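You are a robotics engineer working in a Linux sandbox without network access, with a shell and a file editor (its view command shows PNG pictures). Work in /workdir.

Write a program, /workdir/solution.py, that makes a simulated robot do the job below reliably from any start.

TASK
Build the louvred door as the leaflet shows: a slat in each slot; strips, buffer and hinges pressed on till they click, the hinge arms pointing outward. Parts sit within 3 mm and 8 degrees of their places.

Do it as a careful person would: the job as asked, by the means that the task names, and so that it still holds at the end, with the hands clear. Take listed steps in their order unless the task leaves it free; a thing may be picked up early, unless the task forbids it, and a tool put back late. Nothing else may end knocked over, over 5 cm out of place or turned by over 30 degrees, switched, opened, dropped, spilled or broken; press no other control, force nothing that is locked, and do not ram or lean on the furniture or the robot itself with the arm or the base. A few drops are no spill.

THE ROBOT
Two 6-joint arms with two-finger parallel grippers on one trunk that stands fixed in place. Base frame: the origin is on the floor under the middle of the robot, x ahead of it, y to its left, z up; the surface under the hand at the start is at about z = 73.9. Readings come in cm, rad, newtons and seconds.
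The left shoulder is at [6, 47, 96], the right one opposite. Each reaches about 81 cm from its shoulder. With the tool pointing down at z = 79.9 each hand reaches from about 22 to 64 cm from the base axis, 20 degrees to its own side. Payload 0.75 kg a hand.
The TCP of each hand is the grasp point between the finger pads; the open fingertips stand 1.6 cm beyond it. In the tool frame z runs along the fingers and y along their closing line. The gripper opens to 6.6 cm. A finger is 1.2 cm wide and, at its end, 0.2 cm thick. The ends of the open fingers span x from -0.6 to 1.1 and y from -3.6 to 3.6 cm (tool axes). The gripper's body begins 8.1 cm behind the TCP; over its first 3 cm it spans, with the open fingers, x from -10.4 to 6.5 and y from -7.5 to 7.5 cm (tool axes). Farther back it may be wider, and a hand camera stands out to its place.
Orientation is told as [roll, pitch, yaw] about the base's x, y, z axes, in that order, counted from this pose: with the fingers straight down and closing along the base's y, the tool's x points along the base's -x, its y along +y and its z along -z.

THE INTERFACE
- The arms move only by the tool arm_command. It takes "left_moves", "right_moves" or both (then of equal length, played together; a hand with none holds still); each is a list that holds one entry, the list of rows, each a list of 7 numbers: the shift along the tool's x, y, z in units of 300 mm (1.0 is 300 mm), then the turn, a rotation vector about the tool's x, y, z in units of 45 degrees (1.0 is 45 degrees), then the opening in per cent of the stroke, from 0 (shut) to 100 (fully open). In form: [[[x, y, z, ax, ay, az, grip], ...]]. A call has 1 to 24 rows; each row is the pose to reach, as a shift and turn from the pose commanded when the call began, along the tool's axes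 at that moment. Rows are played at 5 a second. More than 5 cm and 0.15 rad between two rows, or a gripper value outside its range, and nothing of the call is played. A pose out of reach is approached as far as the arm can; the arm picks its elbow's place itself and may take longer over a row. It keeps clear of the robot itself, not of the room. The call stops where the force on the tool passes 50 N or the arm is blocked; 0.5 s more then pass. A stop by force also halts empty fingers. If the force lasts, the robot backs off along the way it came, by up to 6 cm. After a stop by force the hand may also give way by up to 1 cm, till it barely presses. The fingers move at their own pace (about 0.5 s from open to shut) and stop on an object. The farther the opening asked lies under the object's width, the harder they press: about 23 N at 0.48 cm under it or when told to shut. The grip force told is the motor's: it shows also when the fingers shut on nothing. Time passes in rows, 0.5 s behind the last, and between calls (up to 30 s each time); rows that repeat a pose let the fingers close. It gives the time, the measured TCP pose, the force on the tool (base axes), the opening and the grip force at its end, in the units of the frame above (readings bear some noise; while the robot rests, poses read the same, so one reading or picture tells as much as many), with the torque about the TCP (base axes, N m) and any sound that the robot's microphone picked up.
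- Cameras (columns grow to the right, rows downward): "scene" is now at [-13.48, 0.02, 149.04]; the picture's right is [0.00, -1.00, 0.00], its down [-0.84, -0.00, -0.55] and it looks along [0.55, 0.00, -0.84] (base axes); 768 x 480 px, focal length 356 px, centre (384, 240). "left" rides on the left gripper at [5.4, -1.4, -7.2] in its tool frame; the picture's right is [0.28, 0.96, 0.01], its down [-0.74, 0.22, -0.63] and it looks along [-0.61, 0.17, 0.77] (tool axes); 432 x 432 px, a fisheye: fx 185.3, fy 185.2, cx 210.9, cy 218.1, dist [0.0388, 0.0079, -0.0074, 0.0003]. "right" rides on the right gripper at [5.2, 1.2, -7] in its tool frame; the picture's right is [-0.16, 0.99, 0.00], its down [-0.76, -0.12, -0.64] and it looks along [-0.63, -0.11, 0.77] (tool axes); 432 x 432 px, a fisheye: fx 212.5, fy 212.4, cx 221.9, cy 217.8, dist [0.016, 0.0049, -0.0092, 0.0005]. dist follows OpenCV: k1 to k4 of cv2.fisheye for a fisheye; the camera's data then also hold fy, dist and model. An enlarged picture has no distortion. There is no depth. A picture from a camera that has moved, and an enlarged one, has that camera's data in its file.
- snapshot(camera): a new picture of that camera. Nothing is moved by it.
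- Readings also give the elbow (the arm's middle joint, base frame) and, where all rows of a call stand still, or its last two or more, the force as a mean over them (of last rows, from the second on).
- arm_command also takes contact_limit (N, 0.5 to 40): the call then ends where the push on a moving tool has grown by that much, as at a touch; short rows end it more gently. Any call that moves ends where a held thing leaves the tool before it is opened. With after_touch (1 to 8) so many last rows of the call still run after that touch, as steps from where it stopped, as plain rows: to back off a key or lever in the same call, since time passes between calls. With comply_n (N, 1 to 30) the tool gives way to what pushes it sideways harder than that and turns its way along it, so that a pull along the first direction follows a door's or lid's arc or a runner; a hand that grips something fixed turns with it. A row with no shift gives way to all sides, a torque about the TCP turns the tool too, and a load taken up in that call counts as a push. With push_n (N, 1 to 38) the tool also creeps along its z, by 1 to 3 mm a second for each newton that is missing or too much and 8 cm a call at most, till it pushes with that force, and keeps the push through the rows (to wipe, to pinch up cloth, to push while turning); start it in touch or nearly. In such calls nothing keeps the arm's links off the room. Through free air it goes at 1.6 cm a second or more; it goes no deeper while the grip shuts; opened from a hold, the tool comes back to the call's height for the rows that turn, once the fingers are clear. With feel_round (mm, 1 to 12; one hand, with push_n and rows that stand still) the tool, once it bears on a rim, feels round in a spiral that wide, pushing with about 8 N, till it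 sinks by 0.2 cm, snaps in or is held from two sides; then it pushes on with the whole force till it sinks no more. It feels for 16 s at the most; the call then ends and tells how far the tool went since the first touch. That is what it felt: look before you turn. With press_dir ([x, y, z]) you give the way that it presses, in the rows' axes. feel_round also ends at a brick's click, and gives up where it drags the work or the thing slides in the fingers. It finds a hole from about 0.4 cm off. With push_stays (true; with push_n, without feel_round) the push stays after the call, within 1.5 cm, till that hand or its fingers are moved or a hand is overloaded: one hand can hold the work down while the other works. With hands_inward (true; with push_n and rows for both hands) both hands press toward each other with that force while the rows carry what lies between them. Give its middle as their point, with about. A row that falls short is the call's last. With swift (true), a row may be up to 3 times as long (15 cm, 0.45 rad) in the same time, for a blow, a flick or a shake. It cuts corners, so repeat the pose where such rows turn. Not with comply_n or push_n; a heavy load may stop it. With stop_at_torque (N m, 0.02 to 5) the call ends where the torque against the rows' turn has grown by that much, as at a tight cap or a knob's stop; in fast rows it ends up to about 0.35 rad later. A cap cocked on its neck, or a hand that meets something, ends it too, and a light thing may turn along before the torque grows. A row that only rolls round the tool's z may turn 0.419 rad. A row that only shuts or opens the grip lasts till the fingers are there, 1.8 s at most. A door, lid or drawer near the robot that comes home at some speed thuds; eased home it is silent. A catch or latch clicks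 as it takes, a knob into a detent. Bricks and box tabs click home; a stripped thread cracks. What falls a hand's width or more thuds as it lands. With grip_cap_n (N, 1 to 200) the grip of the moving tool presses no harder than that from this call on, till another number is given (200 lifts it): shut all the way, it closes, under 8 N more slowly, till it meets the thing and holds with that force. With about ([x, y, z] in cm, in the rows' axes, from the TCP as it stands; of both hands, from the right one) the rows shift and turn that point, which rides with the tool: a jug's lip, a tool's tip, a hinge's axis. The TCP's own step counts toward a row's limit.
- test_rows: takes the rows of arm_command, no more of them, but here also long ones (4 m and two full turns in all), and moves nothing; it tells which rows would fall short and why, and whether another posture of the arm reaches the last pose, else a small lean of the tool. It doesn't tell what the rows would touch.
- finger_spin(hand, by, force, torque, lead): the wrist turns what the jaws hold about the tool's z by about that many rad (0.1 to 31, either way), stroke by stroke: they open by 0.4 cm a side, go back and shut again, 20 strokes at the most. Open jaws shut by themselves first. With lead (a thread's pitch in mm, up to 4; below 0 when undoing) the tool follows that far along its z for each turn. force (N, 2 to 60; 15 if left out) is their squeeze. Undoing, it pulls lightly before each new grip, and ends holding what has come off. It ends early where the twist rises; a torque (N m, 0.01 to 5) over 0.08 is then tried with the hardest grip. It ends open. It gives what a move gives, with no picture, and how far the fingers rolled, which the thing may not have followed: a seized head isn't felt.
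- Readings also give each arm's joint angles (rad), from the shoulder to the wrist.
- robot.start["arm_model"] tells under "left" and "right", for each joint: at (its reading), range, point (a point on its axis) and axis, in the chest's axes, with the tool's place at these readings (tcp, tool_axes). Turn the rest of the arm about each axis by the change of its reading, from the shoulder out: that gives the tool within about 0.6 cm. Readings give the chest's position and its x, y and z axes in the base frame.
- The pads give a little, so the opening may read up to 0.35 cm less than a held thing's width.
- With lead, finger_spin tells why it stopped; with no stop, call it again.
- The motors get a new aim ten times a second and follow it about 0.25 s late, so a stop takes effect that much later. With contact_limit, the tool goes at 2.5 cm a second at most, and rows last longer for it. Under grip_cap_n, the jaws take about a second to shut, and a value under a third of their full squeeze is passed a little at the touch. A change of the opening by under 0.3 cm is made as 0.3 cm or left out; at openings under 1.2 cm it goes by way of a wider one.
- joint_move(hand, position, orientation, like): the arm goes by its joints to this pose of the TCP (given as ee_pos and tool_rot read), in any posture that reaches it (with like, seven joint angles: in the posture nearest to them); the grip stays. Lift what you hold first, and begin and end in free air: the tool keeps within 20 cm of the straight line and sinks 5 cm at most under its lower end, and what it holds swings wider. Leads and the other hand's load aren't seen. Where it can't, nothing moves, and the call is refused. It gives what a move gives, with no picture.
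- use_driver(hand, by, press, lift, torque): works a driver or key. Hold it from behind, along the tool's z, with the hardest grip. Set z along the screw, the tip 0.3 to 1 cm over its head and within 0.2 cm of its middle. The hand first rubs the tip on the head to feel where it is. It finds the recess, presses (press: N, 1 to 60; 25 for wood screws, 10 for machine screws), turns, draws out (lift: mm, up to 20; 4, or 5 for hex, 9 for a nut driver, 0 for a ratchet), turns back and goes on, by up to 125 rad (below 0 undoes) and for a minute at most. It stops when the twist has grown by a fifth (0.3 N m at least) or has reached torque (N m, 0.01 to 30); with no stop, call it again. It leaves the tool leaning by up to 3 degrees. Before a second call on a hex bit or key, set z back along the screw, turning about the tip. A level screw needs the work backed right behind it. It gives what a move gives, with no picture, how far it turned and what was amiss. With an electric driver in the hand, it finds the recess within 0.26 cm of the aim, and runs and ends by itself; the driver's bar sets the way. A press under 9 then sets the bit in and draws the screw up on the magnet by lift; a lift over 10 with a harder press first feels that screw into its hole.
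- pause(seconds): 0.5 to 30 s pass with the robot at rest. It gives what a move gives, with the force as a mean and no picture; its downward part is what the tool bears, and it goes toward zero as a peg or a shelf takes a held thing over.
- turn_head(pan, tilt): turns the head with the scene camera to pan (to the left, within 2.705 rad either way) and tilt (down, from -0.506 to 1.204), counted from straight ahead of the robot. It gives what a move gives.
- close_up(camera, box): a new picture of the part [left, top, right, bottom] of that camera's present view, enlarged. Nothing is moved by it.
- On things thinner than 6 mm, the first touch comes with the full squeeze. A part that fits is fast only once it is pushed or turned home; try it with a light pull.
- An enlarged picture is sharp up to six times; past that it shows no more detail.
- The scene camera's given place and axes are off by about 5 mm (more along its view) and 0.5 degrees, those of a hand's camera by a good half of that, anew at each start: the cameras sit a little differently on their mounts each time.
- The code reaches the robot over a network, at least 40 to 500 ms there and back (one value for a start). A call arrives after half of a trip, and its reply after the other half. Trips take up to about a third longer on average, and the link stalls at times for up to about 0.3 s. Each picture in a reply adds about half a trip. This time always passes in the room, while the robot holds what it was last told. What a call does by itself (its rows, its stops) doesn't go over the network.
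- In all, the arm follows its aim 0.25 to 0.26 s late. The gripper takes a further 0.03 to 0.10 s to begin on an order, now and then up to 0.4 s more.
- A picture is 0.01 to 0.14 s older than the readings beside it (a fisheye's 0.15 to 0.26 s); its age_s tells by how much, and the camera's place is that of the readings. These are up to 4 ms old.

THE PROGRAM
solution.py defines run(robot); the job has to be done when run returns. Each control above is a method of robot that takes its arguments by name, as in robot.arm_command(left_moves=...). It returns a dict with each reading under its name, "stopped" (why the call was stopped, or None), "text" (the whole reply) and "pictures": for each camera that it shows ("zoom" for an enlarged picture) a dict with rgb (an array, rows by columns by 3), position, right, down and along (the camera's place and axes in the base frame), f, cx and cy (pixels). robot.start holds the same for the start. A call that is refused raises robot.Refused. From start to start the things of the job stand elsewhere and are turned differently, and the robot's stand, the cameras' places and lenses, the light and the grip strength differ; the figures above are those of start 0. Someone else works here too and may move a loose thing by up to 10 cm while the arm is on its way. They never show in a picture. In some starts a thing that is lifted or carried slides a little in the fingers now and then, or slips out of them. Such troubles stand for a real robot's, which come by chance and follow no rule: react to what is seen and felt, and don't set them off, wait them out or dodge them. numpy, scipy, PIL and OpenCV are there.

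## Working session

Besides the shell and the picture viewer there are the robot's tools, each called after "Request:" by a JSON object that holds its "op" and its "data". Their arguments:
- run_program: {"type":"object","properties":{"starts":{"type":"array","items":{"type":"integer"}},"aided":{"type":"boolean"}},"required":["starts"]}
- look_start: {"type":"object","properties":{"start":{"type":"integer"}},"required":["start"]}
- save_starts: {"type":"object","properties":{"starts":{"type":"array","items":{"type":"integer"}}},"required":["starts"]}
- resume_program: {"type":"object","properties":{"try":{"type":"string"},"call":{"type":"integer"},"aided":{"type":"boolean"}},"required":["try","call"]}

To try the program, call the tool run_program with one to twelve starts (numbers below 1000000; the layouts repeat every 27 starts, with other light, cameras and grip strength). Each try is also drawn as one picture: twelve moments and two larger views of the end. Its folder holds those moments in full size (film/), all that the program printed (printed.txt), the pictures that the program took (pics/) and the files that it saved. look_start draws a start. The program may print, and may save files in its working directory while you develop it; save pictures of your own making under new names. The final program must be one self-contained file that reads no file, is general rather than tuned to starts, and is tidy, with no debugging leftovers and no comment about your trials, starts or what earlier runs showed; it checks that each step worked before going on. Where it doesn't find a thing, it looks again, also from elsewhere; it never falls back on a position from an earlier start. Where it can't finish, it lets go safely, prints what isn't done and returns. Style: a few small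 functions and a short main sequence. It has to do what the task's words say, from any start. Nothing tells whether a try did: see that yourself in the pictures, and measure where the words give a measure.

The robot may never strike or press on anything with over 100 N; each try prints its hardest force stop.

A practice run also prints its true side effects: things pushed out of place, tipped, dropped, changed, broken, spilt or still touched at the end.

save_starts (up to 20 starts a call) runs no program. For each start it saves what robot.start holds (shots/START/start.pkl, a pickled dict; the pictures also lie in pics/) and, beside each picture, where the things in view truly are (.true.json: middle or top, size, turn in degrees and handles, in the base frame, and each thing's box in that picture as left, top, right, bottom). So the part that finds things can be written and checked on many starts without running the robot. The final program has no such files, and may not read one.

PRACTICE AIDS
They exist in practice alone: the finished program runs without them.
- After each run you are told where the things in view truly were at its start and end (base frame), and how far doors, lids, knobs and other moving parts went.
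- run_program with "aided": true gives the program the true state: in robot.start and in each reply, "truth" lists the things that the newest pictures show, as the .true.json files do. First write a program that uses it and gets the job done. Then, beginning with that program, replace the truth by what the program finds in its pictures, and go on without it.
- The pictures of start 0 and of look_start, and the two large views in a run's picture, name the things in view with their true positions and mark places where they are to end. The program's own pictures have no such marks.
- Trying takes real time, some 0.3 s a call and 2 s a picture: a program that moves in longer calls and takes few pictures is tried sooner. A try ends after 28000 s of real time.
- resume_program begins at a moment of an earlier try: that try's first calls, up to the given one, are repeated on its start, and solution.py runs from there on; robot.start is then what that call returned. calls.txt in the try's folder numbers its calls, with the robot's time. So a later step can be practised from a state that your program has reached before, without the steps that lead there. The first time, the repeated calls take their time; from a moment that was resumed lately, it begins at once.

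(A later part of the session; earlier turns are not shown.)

```bash
cd /workdir && cat src/e_cell.py src/f_plan.py
```

```text
# ---------------------------------------------------------------- what is where

TABLE_HEIGHT = 73.9
WORK_AREA = np.array([(17, -66), (78, 66)])
SCENE_CAMERA_ERROR = np.array([0.5, 0.5, 0.9, 0.009, 0.009, 0.009])
FRAME_PLAY = np.array([0.2, 0.2, 0.05, 0.002, 0.002, 0.01])
TOOL_DOWN = turn(Y * np.pi)


class Thing:
    """A shape somewhere: its place is in the base frame, or in that of its holder (an arm or the door frame)."""

    def __init__(self, name, shape, place):
        self.name, self.shape, self.bulk, self.place = name, shape, shape.scaled(1, False), place
        self.kind = self.holder = self.grasp = self.width = None
        self.doubtful = False

    @property
    def pose(self):
        return self.holder.pose @ self.place if self.holder else self.place

    @property
    def skin(self):
        return apply(self.pose, self.shape.skin)

    def nudged(self, step):
        """Its place after a step about its origin (base axes), or about the pinch point (tool axes) if held."""
        pivot = PINCH if self.holder else self.place[:3, 3]
        return pose(pivot) @ step @ pose(-pivot) @ self.place


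class Cell:
    """The robot and all that it knows of the bench."""

    def __init__(self, robot):
        self.robot, self.arms = robot, [Arm(robot, "left"), Arm(robot, "right")]
        self.scale, self.table, self.camera_fix = 1.0, TABLE_HEIGHT, np.eye(4)
        self.overview, self.frame, self.kinds, self.parts, self.fixtures = None, None, {}, [], []
        self.last_seen = None
        trunk = Shape(1).box((-40, 18), (-65, 65), (79, 84.5))
        for arm in self.arms:
            trunk.box((-12, 15), arm.shoulder[1] + np.array([-9, 9]), (84, 99))
        self.trunk = Thing("trunk", trunk, pose())

    def other(self, arm):
        return self.arms[arm is self.arms[0]]

    def things(self):
        return [self.trunk] + [self.frame] * bool(self.frame) + self.parts + self.fixtures

    def held_by(self, *holders):
        return [part for part in self.parts if part.holder in holders]

    def bodies(self, *arms):
        """The grippers, then the links."""
        return ([(gripper_shape(round(arm.width, 1)), arm.hand) for arm in arms]
                + [(LINK, T) for arm in arms for T in arm.links(arm.q)[1:3]])

    def hand_view(self, arm):
        view = arm.view()
        view.bodies = self.bodies(*self.arms)
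        return view

    def close_up(self, left, top, width):
        box = [round(v) for v in (left, top, left + width, top + width / 1.6)]
        return self.robot.close_up(camera="scene", box=box)["pictures"]["zoom"]

    def scene_view(self, picture):
        view = View(picture)
        view.eye, view.bodies = self.camera_fix @ view.told, self.bodies(*self.arms)
        return view

    def look_round(self):
        self.overview = self.scene_view(self.robot.snapshot(camera="scene")["pictures"]["scene"])

    def zoom(self, points):
        """An enlarged scene picture that holds these points."""
        uv = self.overview.pixels(points)
        half = np.array([1.6, 1]) * np.clip((np.ptp(uv, axis=0) / [1.6, 1]).max() / 2 + 4, 40, 240)
        middle = np.clip((uv.min(0) + uv.max(0)) / 2, half, self.overview.size - half)
        return self.scene_view(self.close_up(*middle - half, 2 * half[0]))

    def panorama(self):
        """The whole work area, put together from enlarged scene pictures."""
        uv = self.overview.pixels(rectangle(*WORK_AREA.T, self.table))
        width = 8 * min(np.ceil(np.ptp(uv[:, 0]) / 24), self.overview.size[0] // 24)
        whole = np.array([3 * width, 2 * width / 1.6])
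        left, top = np.round(np.clip((uv.min(0) + uv.max(0) - whole) / 2 - [0, 25], 0, self.overview.size - whole))
        tiles = [[self.close_up(left + i * width, top + j * width / 1.6, width) for i in range(3)] for j in range(2)]
        return self.scene_view({**tiles[0][0], "rgb": np.vstack([np.hstack([t["rgb"] for t in row]) for row in tiles])})

    def fit(self, loose, views, live=True):
        """A fit of the loose things, each with its sigma. Live views show the hands as they are now, and fit them too."""
        def scenes(x):
            steps = [untwist(v) for v in x.reshape(-1, 6)]
            hands = {arm: T @ step for (arm, T), step in zip(wrists.items(), steps[len(loose):])}
            world = [(thing.shape, hands.get(thing.holder, np.eye(4)) @ thing.nudged(step))
                     for thing, step in zip(loose, steps)]
            world += [(gripper_shape(round(arm.width, 1)), T) for arm, T in hands.items()] + still
            backs = [inv(hands[view.arm] @ view.arm.mount if view.arm in hands else view.eye) for view in views]
            return [[(shape, back @ T) for shape, T in world + view.bodies[len(hands):]] for view, back in zip(views, backs)]

        wrists = {arm: arm.fk(arm.q) for arm in self.arms if live}
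        still = [(thing.bulk, thing.pose) for thing in self.things() if thing not in loose]
        return Fit(views, scenes, np.concatenate([*loose.values()] + [HAND_PLAY] * len(wrists)))

    def accept(self, loose, fit):
        steps = [untwist(v) for v in fit.x.reshape(-1, 6)]
        for thing, step in zip(loose, steps):
            thing.place = thing.nudged(step)
        for arm, step in zip(self.arms, steps[len(loose):]):
            arm.trim = step

    def room(self, arm, shape, poses, but=()):
        """The room that a shape moved by this arm has at each of these poses."""
        others = [(thing.bulk, thing.pose) for thing in self.things() if thing.holder is not arm and thing not in but]
        points = apply(poses, shape.skin)
        least = points[..., 2].min(1) - self.table
        for other, T in others + self.bodies(self.other(arm)):
            corners = apply(T, other.skin)
            near = np.maximum(points.min(1) - corners.max(0), corners.min(0) - points.max(1)).max(1) < least.clip(0, 8)
            if near.any():
                least[near] = np.minimum(least[near], gap(other, shape, inv(T) @ poses[near]))
        return least

    def hand_room(self, arm, hands, but=()):
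        """The same for the gripper as it is, with what it holds."""
        moved = [(gripper_shape(round(arm.width, 1)), pose())]
        moved += [(part.bulk, part.place) for part in self.held_by(arm)]
        return np.min([self.room(arm, shape, hands @ T, but) for shape, T in moved], 0)


def travel(cell, arm, goal):
    """Takes the hand to a pose on a way through free air, by detours where it needs them."""
    def raised(q, by):
        return np.clip(q + np.array([0, -1, 0.3, 0, 0.5, 0]) * by, *(JOINT_RANGE + arm.offset + [[0.03], [-0.03]]))

    def lack(path):
        legs = [np.linspace(a, b, int(np.abs(b - a).max() / 0.07) + 2) for a, b in zip([start] + path, path)]
        hands = np.array([arm.fk(q) for q in np.concatenate(legs)])
        room = cell.hand_room(arm, hands)
        wanted = [room[i] - 0.3 + 0.2 * size(hands[:, :3, 3] - hands[i, :3, 3]) for i in (0, -1)]
        return max(0, np.max(np.min(wanted, 0).clip(None, 4) - room))

    start, end = arm.q, arm.ik(goal)
    ways = [[end]] + [[raised(start, a), raised(end, b), end] for a, b in ((0, 0.15), (0.15, 0), (0.15, 0.15), (0.3, 0.3))]
    for _ in range(30):
        middle = raised((start + end) / 2 + RANDOM.normal(0, 0.3, 6), 0.3)
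        ways.append([raised(start, RANDOM.uniform(0, 0.2)), middle, raised(end, RANDOM.uniform(0, 0.2)), end])
    tried = []
    for path in ways:
        tried.append(lack(path))
        if tried[-1] == 0:
            break
    if min(tried) > 1.5:
        raise Failed(f"the {arm.name} arm has no free way")
    arm.play(ways[np.argmin(tried)])


def park(cell, arm):
    goal = shift(24, 54 * arm.side, 110) @ TOOL_DOWN
    if size(arm.ik(goal) - arm.q) > 0.2:
        travel(cell, arm, goal)


def vantages(cell, arm, point, distance):
    """Hand poses in free air from which the hand's camera sees a point."""
    hands = []
    for _ in range(300):
        R = turn([*RANDOM.normal(0, 0.35, 2), 0]) @ turn(Z * RANDOM.uniform(-np.pi, np.pi)) @ TOOL_DOWN
        ray = unit(np.array([RANDOM.uniform(-0.45, 0), RANDOM.uniform(-0.3, 0.3), 1]))
        hands.append(pose(point) @ R @ pose(-arm.mount[:3, 3] - ray * distance * RANDOM.uniform(1, 1.5)))
    hands = np.array(hands)
    hands = hands[arm.margin(hands) > 0.12]
    return hands[cell.hand_room(arm, hands) > 5]


def find_mount(arm):
    """Finds how the hand's camera sits, from the outline of the open fingers."""
    def mount(x):
        return pose(x[:3]) @ arm.mount @ turn(x[3:])

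    fingers = gripper_shape(STROKE, False)
    fit = Fit([arm.view()], lambda x: [[(fingers, inv(mount(x)))]], np.repeat([0.3, 0.005], 3)).search().refine()
    if fit.match(0) > 0.5:
        arm.mount = mount(fit.x)
    return fit.match(0) > 0.5


def calibrate(cell):
    """Finds the joints' offsets, the scene camera's true place and the kit's size from views of the frame."""
    def frame_at(x):
        return pose(x[18:21]) @ first @ turn(Z * x[21]) @ scaling(cell.scale + x[22])

    def camera_fix(x):
        return cell.overview.told @ untwist(x[12:18]) @ inv(cell.overview.told)

    def learn(view, arm):
        def scenes(step):
            x = mean + step[:23]
            if not arm:
                return [[(FRAME, inv(camera_fix(x) @ view.told) @ frame_at(x))]]
            hand = arm.fk(arm.read + x[6 * cell.arms.index(arm):][:6]) @ untwist(step[23:])
            return [[(FRAME, inv(hand @ arm.mount) @ frame_at(x)), (gripper_shape(STROKE), inv(arm.mount))]]

        fit = Fit([view], scenes, block_diag(spread, np.diag(HAND_PLAY ** 2))).search().refine()
        log("learn", arm and arm.name, fit.match(0), fit.seen)
        return (mean + fit.x[:23], fit.spread[:23, :23]) if fit.match(0) > 0.55 else (mean, spread)

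    first, mean = cell.frame.place, np.zeros(23)
    spread = np.diag(np.r_[JOINT_OFFSET, JOINT_OFFSET, SCENE_CAMERA_ERROR, 1.5, 1.2, 1.2, 0.015, 0.025] ** 2)
    mean, spread = learn(cell.zoom(cell.frame.skin), None)
    for arm in cell.arms:
        hands, visited, mounted = vantages(cell, arm, first[:3, 3] + 6 * arm.side * Y, 20), [], False
        for _ in range(min(6, len(hands))):
            apart = np.min([size(arm.ik(hands) - q) for q in visited] + [np.full(len(hands), 1.3)], 0)
            travel(cell, arm, hands[np.argmax(apart - 0.2 * size(arm.ik(hands) - arm.q))])
            visited.append(arm.q)
            mounted = mounted or find_mount(arm)
            mean, spread = learn(arm.view(), arm)
        park(cell, arm)
    cell.arms[0].offset, cell.arms[1].offset = mean[:6], mean[6:12]
    cell.camera_fix, place = camera_fix(mean), frame_at(mean)
    cell.overview.eye = cell.camera_fix @ cell.overview.told
    cell.scale += mean[22]
    cell.frame = Thing("frame", FRAME.scaled(cell.scale), place @ scaling(1 / cell.scale))
    cell.table = place[2, 3] - FRAME_HEIGHT * cell.scale
    log("calibrated", mean, np.sqrt(np.diag(spread)), cell.scale, cell.table, twist(cell.frame.place))


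# ---------------------------------------------------------------- grasps and their choice

HAND_OVER_COST = 3.0
SPARE = 1.4


class Kind:
    """A kind of part. Its grasps are tool poses in the part's frame, by [symmetry, grasp]."""

    def __init__(self, name, count, shape, scale, symmetries, holds):
        self.name, self.count, self.shape, self.symmetries = name, count, shape.scaled(scale), np.array(symmetries)
        found = []
        for (point, R, width, cost), flip in itertools.product(holds, (90, -90)[:1 + (len(symmetries) == 1)]):
            grasp = pose(np.multiply(point, scale)) @ R @ turn(Z * flip * DEG) @ TOOL_DOWN @ pose(-PINCH)
            if gap(self.shape, gripper_shape(round(width * scale + 1, 1)), grasp) > 0.3:
                found.append((grasp, round(width * scale, 1), cost))
        grasps, self.widths, self.costs = map(np.array, zip(*found))
        self.grasps = self.symmetries[:, None] @ grasps

    def for_grasps(self, function):
        """function(grasps, their width) for all grasps."""
        values = np.zeros(self.grasps.shape[:2])
        for width in np.unique(self.widths):
            values[:, self.widths == width] = function(self.grasps[:, self.widths == width], width)
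        return values

    def swap_costs(self, held, held_width):
        """What it costs to take the part by each grasp from a hand that holds it so."""
        giver = gripper_shape(round(held_width + 0.8, 1))
        room = self.for_grasps(lambda grasps, width: gap(giver, gripper_shape(width + 0.8), inv(held) @ grasps))
        return np.where(room > 0.3, HAND_OVER_COST + 1 / room.clip(0.3), np.inf)

    def swaps(self):
        return np.array([self.swap_costs(*held).min(0) for held in zip(self.grasps[0], self.widths)])


def kinds_of_kit(scale):
    def holds(across, width, points, pitches, cost=0.0):
        """Pinches across one of the part's axes, pitched about it; off the middle or leaning, they cost more."""
        R = {"x": pose(), "y": turn(Z * np.pi / 2), "z": turn(-Y * np.pi / 2)}[across]
        return [(p, R @ turn(X * a * DEG), width, cost + p[1] ** 2 / 20 + 0.8 * np.sin(a * DEG) ** 2)
                for p in points for a in pitches]

    leans, all_round = (-52, -45, -30, -15, 0, 15, 30, 45, 52), range(-165, 181, 15)
    halves = [turn(axis * np.pi) for axis in (0 * Z, Z, X, Y)]
    slat = (holds("x", 0.6, [(0, y, 0.8) for y in (-5, -2.5, 0, 2.5, 5)], leans)
            + holds("z", 3.2, [(0.2, y, 0) for y in (-2.5, 0, 2.5)], leans[2:-2], 1.0))
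    strip = holds("x", 1.5, [(0, y, 0.9) for y in (-11, -8, -5, -2.5, 0, 2.5, 5, 8, 11)], leans + (180,))
    hinge = (holds("x", 1.56, [(0, y, 2.2) for y in (0, 1.3, 2.6, 3.9)], all_round)
             + holds("x", 2.56, [(0, 0, -0.7)], (-150, 150, 180), 0.5)
             + holds("y", 2.56, [(0, 0, -0.6)], (-150, 150, 180), 0.5)
             + holds("y", 5.4, [(0, 1.95, 2.2)], leans, 1.5))
    buffer = (holds("x", 1.6, [(0, 0, 0.75)], all_round) + holds("x", 1.0, [(0, 0, -0.8)], all_round, 0.5)
              + holds("z", 2.9, [(0.1, 0, 0.35)], (0,), 1.5))
    return {"slat": Kind("slat", 8, SLAT, scale, halves, slat),
            "strip": Kind("strip", 2, STRIP, scale, halves[:2], strip),
            "hinge": Kind("hinge", 2, HINGE, scale, halves[:1], hinge),
            "buffer": Kind("buffer", 1, BUFFER, scale, [turn(Z * a * DEG) for a in all_round], buffer)}


def seats(scale):
    """The places of the parts in the frame, in the leaflet's order."""
    def at(x, y, z=0):
        return pose(np.array([x, y, z]) * scale)

    return ([("slat", at(10.5 - SLOT_PITCH * k, 0, -1.5) @ turn(Y * SLOT_LEAN)) for k in range(8)]
            + [("strip", at(0, y) @ turn(Z * np.pi / 2)) for y in (-7.8, 7.8)]
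            + [("hinge", at(x, 10.3)) for x in (-10.5, 10.5)] + [("buffer", at(0, -10.3))])


def backed(T, way):
    """Poses moved by a vector, or each by its own."""
    T = T.copy()
    T[..., :3, 3] += way
    return T


def reach_costs(cell, arm, hands, way, width, but):
    """What it costs to bring the hand to each pose from the side that way points to."""
    margin = np.minimum(arm.margin(hands), arm.margin(backed(hands, 4 * way)))
    room = np.zeros(margin.shape)
    if np.any(margin > 0.03):
        room[margin > 0.03] = cell.room(arm, gripper_shape(round(width, 1)), hands[margin > 0.03], but)
    return np.where(room > 0.05, 0.15 / margin.clip(0.03) + 0.3 / room.clip(0.05), np.inf)


def seat_costs(cell, arm, part, seat, grasps, width):
    goal = cell.frame.pose @ seat @ shift(z=1.0 if part.kind.name == "slat" else 0.3)
    return reach_costs(cell, arm, goal @ grasps, goal[:3, 2], width + 0.3, [part])


def pick_costs(cell, arm, part, skew):
    def costs(grasps, width):
        hands = part.pose @ grasps @ skew
        return reach_costs(cell, arm, hands, Z, min(width + SPARE, STROKE), [part]) + 6 * hands[..., 2, 1] ** 2

    return part.kind.for_grasps(costs)


def choose_pick(cell, part, to_go):
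    """The arm, the grasp, its width, and a skew of the hand against it, for a part that is hard to get at."""
    best = (np.inf,)
    for attempt in range(60):
        angles = RANDOM.uniform(-1, 1, 3) * [0.4, 0.15, 0.4] * min(1, attempt / 15)
        skew = pose(PINCH) @ turn(angles) @ pose(-PINCH)
        costs = np.array([pick_costs(cell, arm, part, skew) + to_go[arm] for arm in cell.arms]) + 12 * size(angles[::2])
        if costs.min() < best[0]:
            best = (costs.min(), *cheapest(costs), skew)
        if best[0] < min(costs.min() for costs in to_go.values()) + 12 + attempt / 4:
            break
    if not np.isfinite(best[0]):
        raise Failed(f"no hand can get at the {part.kind.name}")
    _, side, symmetry, index, skew = best
    log("pick", cell.arms[side].name, gname(part.kind, index), best[0], attempt, twist(skew)[3:])
    return cell.arms[side], part.kind.grasps[symmetry, index], part.kind.widths[index], skew


def costs_to_go(cell, part, seat):
    """For each arm and grasp, what it costs from there to seat the part, hand-overs included."""
    kind = part.kind
    direct = {arm: kind.for_grasps(functools.partial(seat_costs, cell, arm, part, seat)).min(0) + 2 * kind.costs
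              for arm in cell.arms}
    costs = direct
    for _ in range(3):
        costs = {arm: np.minimum(direct[arm], kind.costs + (kind.swaps + costs[cell.other(arm)]).min(1))
                 for arm in cell.arms}
    return costs


def cheapest(costs):
    """The index of the least cost."""
    if not np.isfinite(costs).any():
        raise Failed("no grasp reaches")
    return np.unravel_index(np.argmin(costs), np.shape(costs))
```

```bash
cd /workdir && cat src/g_find.py
```

```text
# ---------------------------------------------------------------- finding things

# A thing's paint, how long its straight edges show, its directions that may point down, and the least likeness.
Look = collections.namedtuple("Look", "paint lengths downs least")
HINGE_DOWNS = [-Z, (0, 0.62, -0.78), (0.3, 0.57, -0.77), (-0.3, 0.57, -0.77), (0.86, 0, 0.5), (-0.86, 0, 0.5), Z, (0, -1, 0.2)]
LOOKS = {
    "frame": Look("white", (8, 40), [-Z], 0.25),
    "holder": Look("wood", (5, 31), [-Z, X], 0.66),
    "racked slat": Look("lit blue", (4, 18), [-Z], 0.62),
    "slat": Look("blue", (4, 20), [X], 0.5),
    "strip": Look("white", (6, 36), [-Z, X, Z], 0.6),
    "hinge": Look("steel", (1.2, 7), HINGE_DOWNS, 0.5),
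    "buffer": Look("grey", (0.5, 3.2), [X], 0.33),
}
FOUND_PLAY = np.array([0.4, 0.4, 0.1, 0.03, 0.03, 0.06])
RACK_FLOOR = 0.8


def surface(samples, depth=0.0):
    """The places of edge samples on the rounded surface, or that deep under it."""
    return samples[:, :3] + (samples[:, 12:13] - depth) * unit(samples[:, 6:9] + samples[:, 9:12])


def spots(shape, paint):
    """Points just inside a shape, where its paint shows."""
    rims = shape.samples[size(shape.samples[:, 6:9] - shape.samples[:, 9:12]) > 0.1]
    if paint == "lit blue":
        rims = rims[rims[:, 2] > rims[:, 2].max() - 0.05]
    return surface(rims[np.linspace(0, len(rims) - 1, 24).astype(int)], 0.25)


def guesses(view, shape, down, level, segments):
    """Poses of a shape resting at a level, such that one of its long edges runs along one of the segments."""
    R = Rotation.align_vectors(-Z, down)[0].as_matrix()
    P, along = surface(shape.samples) @ R.T, shape.samples[:, 3:6] @ R.T
    _, line, count = np.unique(np.c_[np.cross(P, along), along].round(2), axis=0, return_inverse=True, return_counts=True)
    usable = np.flatnonzero((count[line] > 0.6 * count.max()) & (np.abs(along[:, 2]) < 0.8))
    i, j = (index.ravel() for index in np.meshgrid(np.arange(len(segments)), usable[::len(usable) // 250 + 1]))
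    points = view.ground(segments.mean(1)[i], level + P[j, 2] - np.min(shape.skin @ R[2]))
    plane = np.cross(*view.rays(segments).swapaxes(0, 1))[i]
    heading = np.arctan2(plane[:, 1], plane[:, 0]) - np.arctan2(along[j, 1], along[j, 0])
    swing = np.arccos(np.clip(-plane[:, 2] * along[j, 2] / size(plane[:, :2]) / size(along[j, :2]), -1, 1))
    j, points = np.r_[j, j], np.r_[points, points]
    poses = np.tile(np.eye(4), (len(j), 1, 1))
    poses[:, :3, :3] = Rotation.from_rotvec(np.outer(np.r_[heading + swing, heading - swing], Z)).as_matrix() @ R
    poses[:, :3, 3] = points - np.einsum("nij,nj->ni", poses[:, :3, :3], surface(shape.samples)[j])
    sight = np.einsum("nij,ni->nj", poses[:, :3, :3], view.eye[:3, 3] - points)
    return poses[np.sum(sight * shape.samples[j, 6:9], 1) * np.sum(sight * shape.samples[j, 9:12], 1) < 0]


def painted(view, shape, paint, poses, unseen):
    """How well the colours suit a shape at each of these poses; unseen(points) tells which points don't count."""
    T = inv(view.eye) @ poses
    points = apply(T, spots(shape, paint))
    seen = ~unseen(points.reshape(-1, 3)).reshape(points.shape[:2]) + 1e-6
    share = np.average(view.at(view.paints[paint], view.project(points)), 1, seen) * (3 * seen.mean(1)).clip(0, 1)
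    if not len(shape.dots):
        return share
    tone = np.average(view.at(view.tone, view.project(points)).mean(2), 1, seen)
    dots = apply(T, shape.dots)
    black = ((tone[:, None] - view.at(view.tone, view.project(dots)).mean(2)) / 0.2).clip(0, 1)
    black[unseen(dots.reshape(-1, 3)).reshape(black.shape)] = 0.7
    facing = (4 * -np.sum(T[:, :3, 2] * unit(T[:, :3, 3]), 1) + 4 * (paint == "grey")).clip(0, 1)
    return share * (0.9 + facing * (0.5 * black.mean(1) - 0.4))


def edged(view, paint, uv, normals, rim, tolerance):
    """How well the picture bears out each edge sample; beyond an outline, the paint should end."""
    beyond = rim * view.at(view.paints[paint], uv + 4 * normals)
    return (1 - (0.2 if paint in ("steel", "wood") else 0.6) * beyond) / (1 + (view.edge_distance(uv, normals) / tolerance) ** 2)


def outlined(view, shape, paint, poses, covered):
    """How well the edges suit a shape at each of these poses; covered ones count a little against it."""
    samples = shape.samples[RANDOM.permutation(len(shape.samples))[:160]]
    T = inv(view.eye) @ poses
    f1, f2 = (inv(T)[:, :3, 3] @ n.T - np.sum(n * samples[:, :3], 1) for n in (samples[:, 6:9], samples[:, 9:12]))
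    i, j = np.nonzero((f1 * f2 < 0) | ((f1 > 0) & (samples[:, 13] > 0)))
    uv, ahead, inside = (view.project(np.einsum("nij,nj->ni", T[i, :3, :3], P[j]) + T[i, :3, 3])
                         for P in (surface(samples), surface(samples) + 0.01 * samples[:, 3:6], surface(samples, 0.1)))
    normals = unit(ahead - uv)[:, ::-1] * [1, -1]
    normals[np.sum(normals * (inside - uv), 1) > 0] *= -1
    borne = edged(view, paint, uv, normals, f1[i, j] * f2[i, j] < 0, 2.5)
    seen = ~view.at(covered, uv) & view.shows(uv)
    return np.bincount(i, borne * seen, len(T)) / (np.bincount(i, 0.4 + 0.6 * seen, len(T)) + 1)


def likeness(cell, thing, views):
    """How well a thing suits the views where it is taken to be (0 to 1); what is hidden counts a little against it."""
    paint, borne, expected = LOOKS[thing.name].paint, 0.0, 3.0
    for view in views:
        others = [(t.bulk, t.pose) for t in cell.things() if t is not thing] + view.bodies
        unseen = functools.partial(hidden, scene=[(shape, inv(view.eye) @ T) for shape, T in others])
        T = inv(view.eye) @ thing.pose
        P, along, rim = view.edges(thing.shape, T)
        seen = ~unseen(apply(T, P))
        colours = painted(view, thing.shape, paint, thing.pose[None], lambda P: unseen(P) | ~view.shows(view.project(P)))
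        borne += colours[0] * edged(view, paint, *view.place(T, P[seen], along[seen]), rim[seen], 2.0).sum()
        expected += seen.sum() + 0.2 * np.sum(~seen) / len(views)
    return borne / expected


def candidates(cell, view, name, shape, count, levels, known, area):
    """The likeliest poses of a thing in an area of a view, away from the known things."""
    paint, (shortest, longest), downs, _ = LOOKS[name]
    covered, ends = view.covered(known), view.ground(view.segments, cell.table + 1 + np.mean(levels))
    middles, lengths = ends.mean(1)[:, :2], size(ends[:, 0] - ends[:, 1])
    keep = (lengths > shortest) & (lengths < longest) & np.all(middles.clip(*area) == middles, 1)
    keep &= ~view.at(covered, view.segments.mean(1))
    keep &= ~hidden(apply(inv(view.eye), ends.mean(1)), [(body, inv(view.eye) @ T) for body, T in view.bodies])
    poses, scores, best = np.zeros((0, 4, 4)), np.zeros(0), []
    for down, level in itertools.product(downs if keep.any() else (), levels):
        more = guesses(view, shape, down, cell.table + level, view.segments[keep])
        colours = painted(view, shape, paint, more, lambda P: view.at(covered, view.project(P)))
        good = np.argsort(-colours)[:min(6000, np.sum(colours > 0.3))]
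        poses = np.r_[poses, more[good]]
        scores = np.r_[scores, colours[good] * outlined(view, shape, paint, more[good], covered)]
    points = apply(poses, shape.skin.mean(0)[None])[:, 0]
    while len(best) < count and np.any(scores > 0.1):
        i = np.argmax(scores)
        best.append(Thing(name, shape, poses[i]))
        apart = size(points - points[i])
        axes = np.sum(poses[:, :3, :3] * poses[i, :3, :3], 1)
        alike = axes[:, 2] > 0.9 if name == "buffer" else (axes if name in ("hinge", "frame") else np.abs(axes)).min(1) > 0.97
        scores = scores * np.where(apart < 2.5, np.where(alike & (apart < 0.15 * longest), 0, 0.9), 1)
    return best


def find(cell, name, shape, count, views, levels=(0,), known=None, area=WORK_AREA, play=FOUND_PLAY):
    """Up to count things of a kind that the views show, the best first."""
    known, rated, found = cell.things() if known is None else known, [], []
    for view in views * (count > 0):
        for thing in candidates(cell, view, name, shape, count + 10, levels, known, area):
            thing.place = thing.nudged(untwist(cell.fit({thing: play}, views, live=False).refine().x))
            rated.append((likeness(cell, thing, views), thing))
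    for score, thing in sorted(rated, key=lambda pair: -pair[0]):
        taken = views[0].at(views[0].covered(found), views[0].pixels(apply(thing.pose, spots(shape, LOOKS[name].paint))))
        if score > LOOKS[name].least and taken.mean() < 0.4 and len(found) < count:
            found.append(thing)
    log("find", name, count, [("*" if t in found else "") + "%d" % (100 * s) for s, t in sorted(rated, key=lambda p: -p[0])[:count + 4]], *[t.pose[:3, 3].round(1) for t in found[:2]])
    return found


def backdrop(cell):
    """The leaflets and the wall, as blocks that begin where the bench is last seen."""
    view, blocks = cell.overview, []
    ways = np.array([turn(Z * a)[:3, 0] for a in np.arange(-48, 48.1, 0.5) * DEG])
    grid = np.r_[view.eye[:2, 3], cell.table] + ways[:, None] * np.arange(125, 50, -0.5)[:, None]
    tones = view.at(view.tone, view.pixels(grid))
    white = np.median(view.at(view.tone, view.pixels(apply(cell.frame.pose, spots(cell.frame.shape, "white")))), 0)
    bench = size(hue(tones - view.bench)) < size(hue(tones - white))
    bench |= view.at(view.covered(cell.things(), 1), view.pixels(grid))
    bench[:, -8:] = True
    labels = ndimage.label(ndimage.binary_opening(bench, np.ones((3, 3))))[0]
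    feet = ndimage.median_filter(np.argmax(labels == labels[0, -1], 1), 11)
    rim = cv2.approxPolyDP(grid[np.arange(len(grid)), feet, :2].astype(np.float32), 1.5, False)[:, 0]
    rim = np.c_[rim, np.full(len(rim), cell.table)]
    for a, b in zip(rim, rim[1:]):
        away = np.cross(unit(b - a), Z)
        if away @ unit((a + b) / 2 - np.r_[view.eye[:2, 3], cell.table]) > 0.6:
            foot = np.array([a, b, b + 20 * away, a + 20 * away])
            blocks.append(Thing("backdrop", Shape(1).solid(foot, foot + 30 * Z + 7 * away), pose()))
    return blocks


def find_frame(cell):
    """Finds the door frame; the first time, its size too."""
    view, shapes = cell.panorama(), [cell.frame.shape] if cell.frame else [FRAME.scaled(k) for k in (0.95, 1, 1.05)]
    fits = []
    for shape in shapes:
        for guess in candidates(cell, view, "frame", shape, 3, (0,), [cell.trunk], WORK_AREA):
            def place(x, T=guess.place):
                return pose(x[:3]) @ T @ turn(Z * x[3])

            fit = Fit([view], lambda x: [[(shape, inv(view.eye) @ place(x) @ scaling(1 + x[4]))]],
                      [0.6, 0.6, 0.01, 0.03, 0.001 if cell.frame else 0.02]).search().refine()
            fits.append((fit.match(0), place(fit.x), (1 + fit.x[4]) * shape.skin.max() / FRAME.skin.max()))
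    match, place, scale = max(fits, key=lambda entry: entry[0], default=(0, None, None))
    log("frame", sorted(round(float(f[0]), 2) for f in fits), scale)
    if match < 0.4:
        raise Failed("the door frame is not to be seen")
    if not cell.frame:
        cell.scale, cell.frame = scale, Thing("frame", FRAME.scaled(scale), place)
    cell.frame.place = place


def missing(cell, kind):
    return kind.count - sum(part.kind is kind for part in cell.parts)


def enlist(cell, kind, parts, doubtful):
    for part in parts:
        part.kind, part.doubtful = kind, doubtful
    cell.parts += parts


def survey(cell):
    """Forgets where the loose things were and finds them anew with the scene camera."""
    cell.look_round()
    view, slat = cell.panorama(), cell.kinds["slat"]
    cell.parts, cell.fixtures = [part for part in cell.parts if part.holder], []
    racked = find(cell, "racked slat", slat.shape, missing(cell, slat), [view], (RACK_FLOOR,))
    enlist(cell, slat, racked, False)
    cell.fixtures += [Thing("rack", RACK_BAY.scaled(cell.scale), part.place) for part in racked]
    cell.fixtures += backdrop(cell)
    for name, kind in cell.kinds.items():
        enlist(cell, kind, find(cell, name, kind.shape, missing(cell, kind), [view]), True)
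    cell.fixtures += find(cell, "holder", HOLDER.scaled(cell.scale), 1, [view])
    show_things(cell, view, "survey")


def look_about(cell, kind, point, reach):
    """Looks for a part about a point, with a hand's camera from two sides and with the scene camera."""
    hands = {arm: vantages(cell, arm, point, 11 + reach / 2) for arm in cell.arms}
    arm = max(cell.arms, key=lambda arm: len(hands[arm]))
    park(cell, cell.other(arm))
    area, views, hands = point[:2] + [[-reach], [reach]], [], hands[arm]
    scene = cell.zoom(rectangle(*area.T, point[2]))
    ways, used = unit(apply(hands, arm.mount[None, :3, 3])[:, 0] - point), [unit(scene.eye[:3, 3] - point)]
    for _ in range(min(2, len(hands))):
        best = np.argmax(np.min([size(ways - way) for way in used], 0).clip(0, 0.7) + 1.5 * ways[:, 2])
        travel(cell, arm, hands[best])
        views, used = views + [cell.hand_view(arm)], used + [ways[best]]
    found = find(cell, kind.name, kind.shape, 1, views + [scene], area=area, play=FOUND_PLAY * [1, 1, 3, 3, 3, 1])
    enlist(cell, kind, found, False)
    show_things(cell, views + [scene], "about", found)
    return found


def next_part(cell, kind):
    """A part of this kind that is in a hand, or whose place is sure."""
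    for part in sorted(cell.held_by(*cell.arms, None), key=lambda part: (not part.holder, part.doubtful, abs(part.pose[1, 3]))):
        if part.kind is kind and not part.doubtful:
            return part
        if part.kind is kind:
            cell.parts.remove(part)
            if look_about(cell, kind, part.skin.mean(0), size(part.shape.skin).max() + 2):
                return cell.parts[-1]
    grid = [np.array([x, y, cell.table]) for x in (22, 42, 62) for y in (-48, -24, 0, 24, 48)]
    last = cell.frame.pose[:3, 3] if cell.last_seen is None else np.r_[cell.last_seen[:2], cell.table]
    for point in sorted([last] + grid, key=lambda point: size(point - last)):
        if look_about(cell, kind, point, 16):
            return cell.parts[-1]
    raise Lost(f"a {kind.name} is nowhere to be seen")
```

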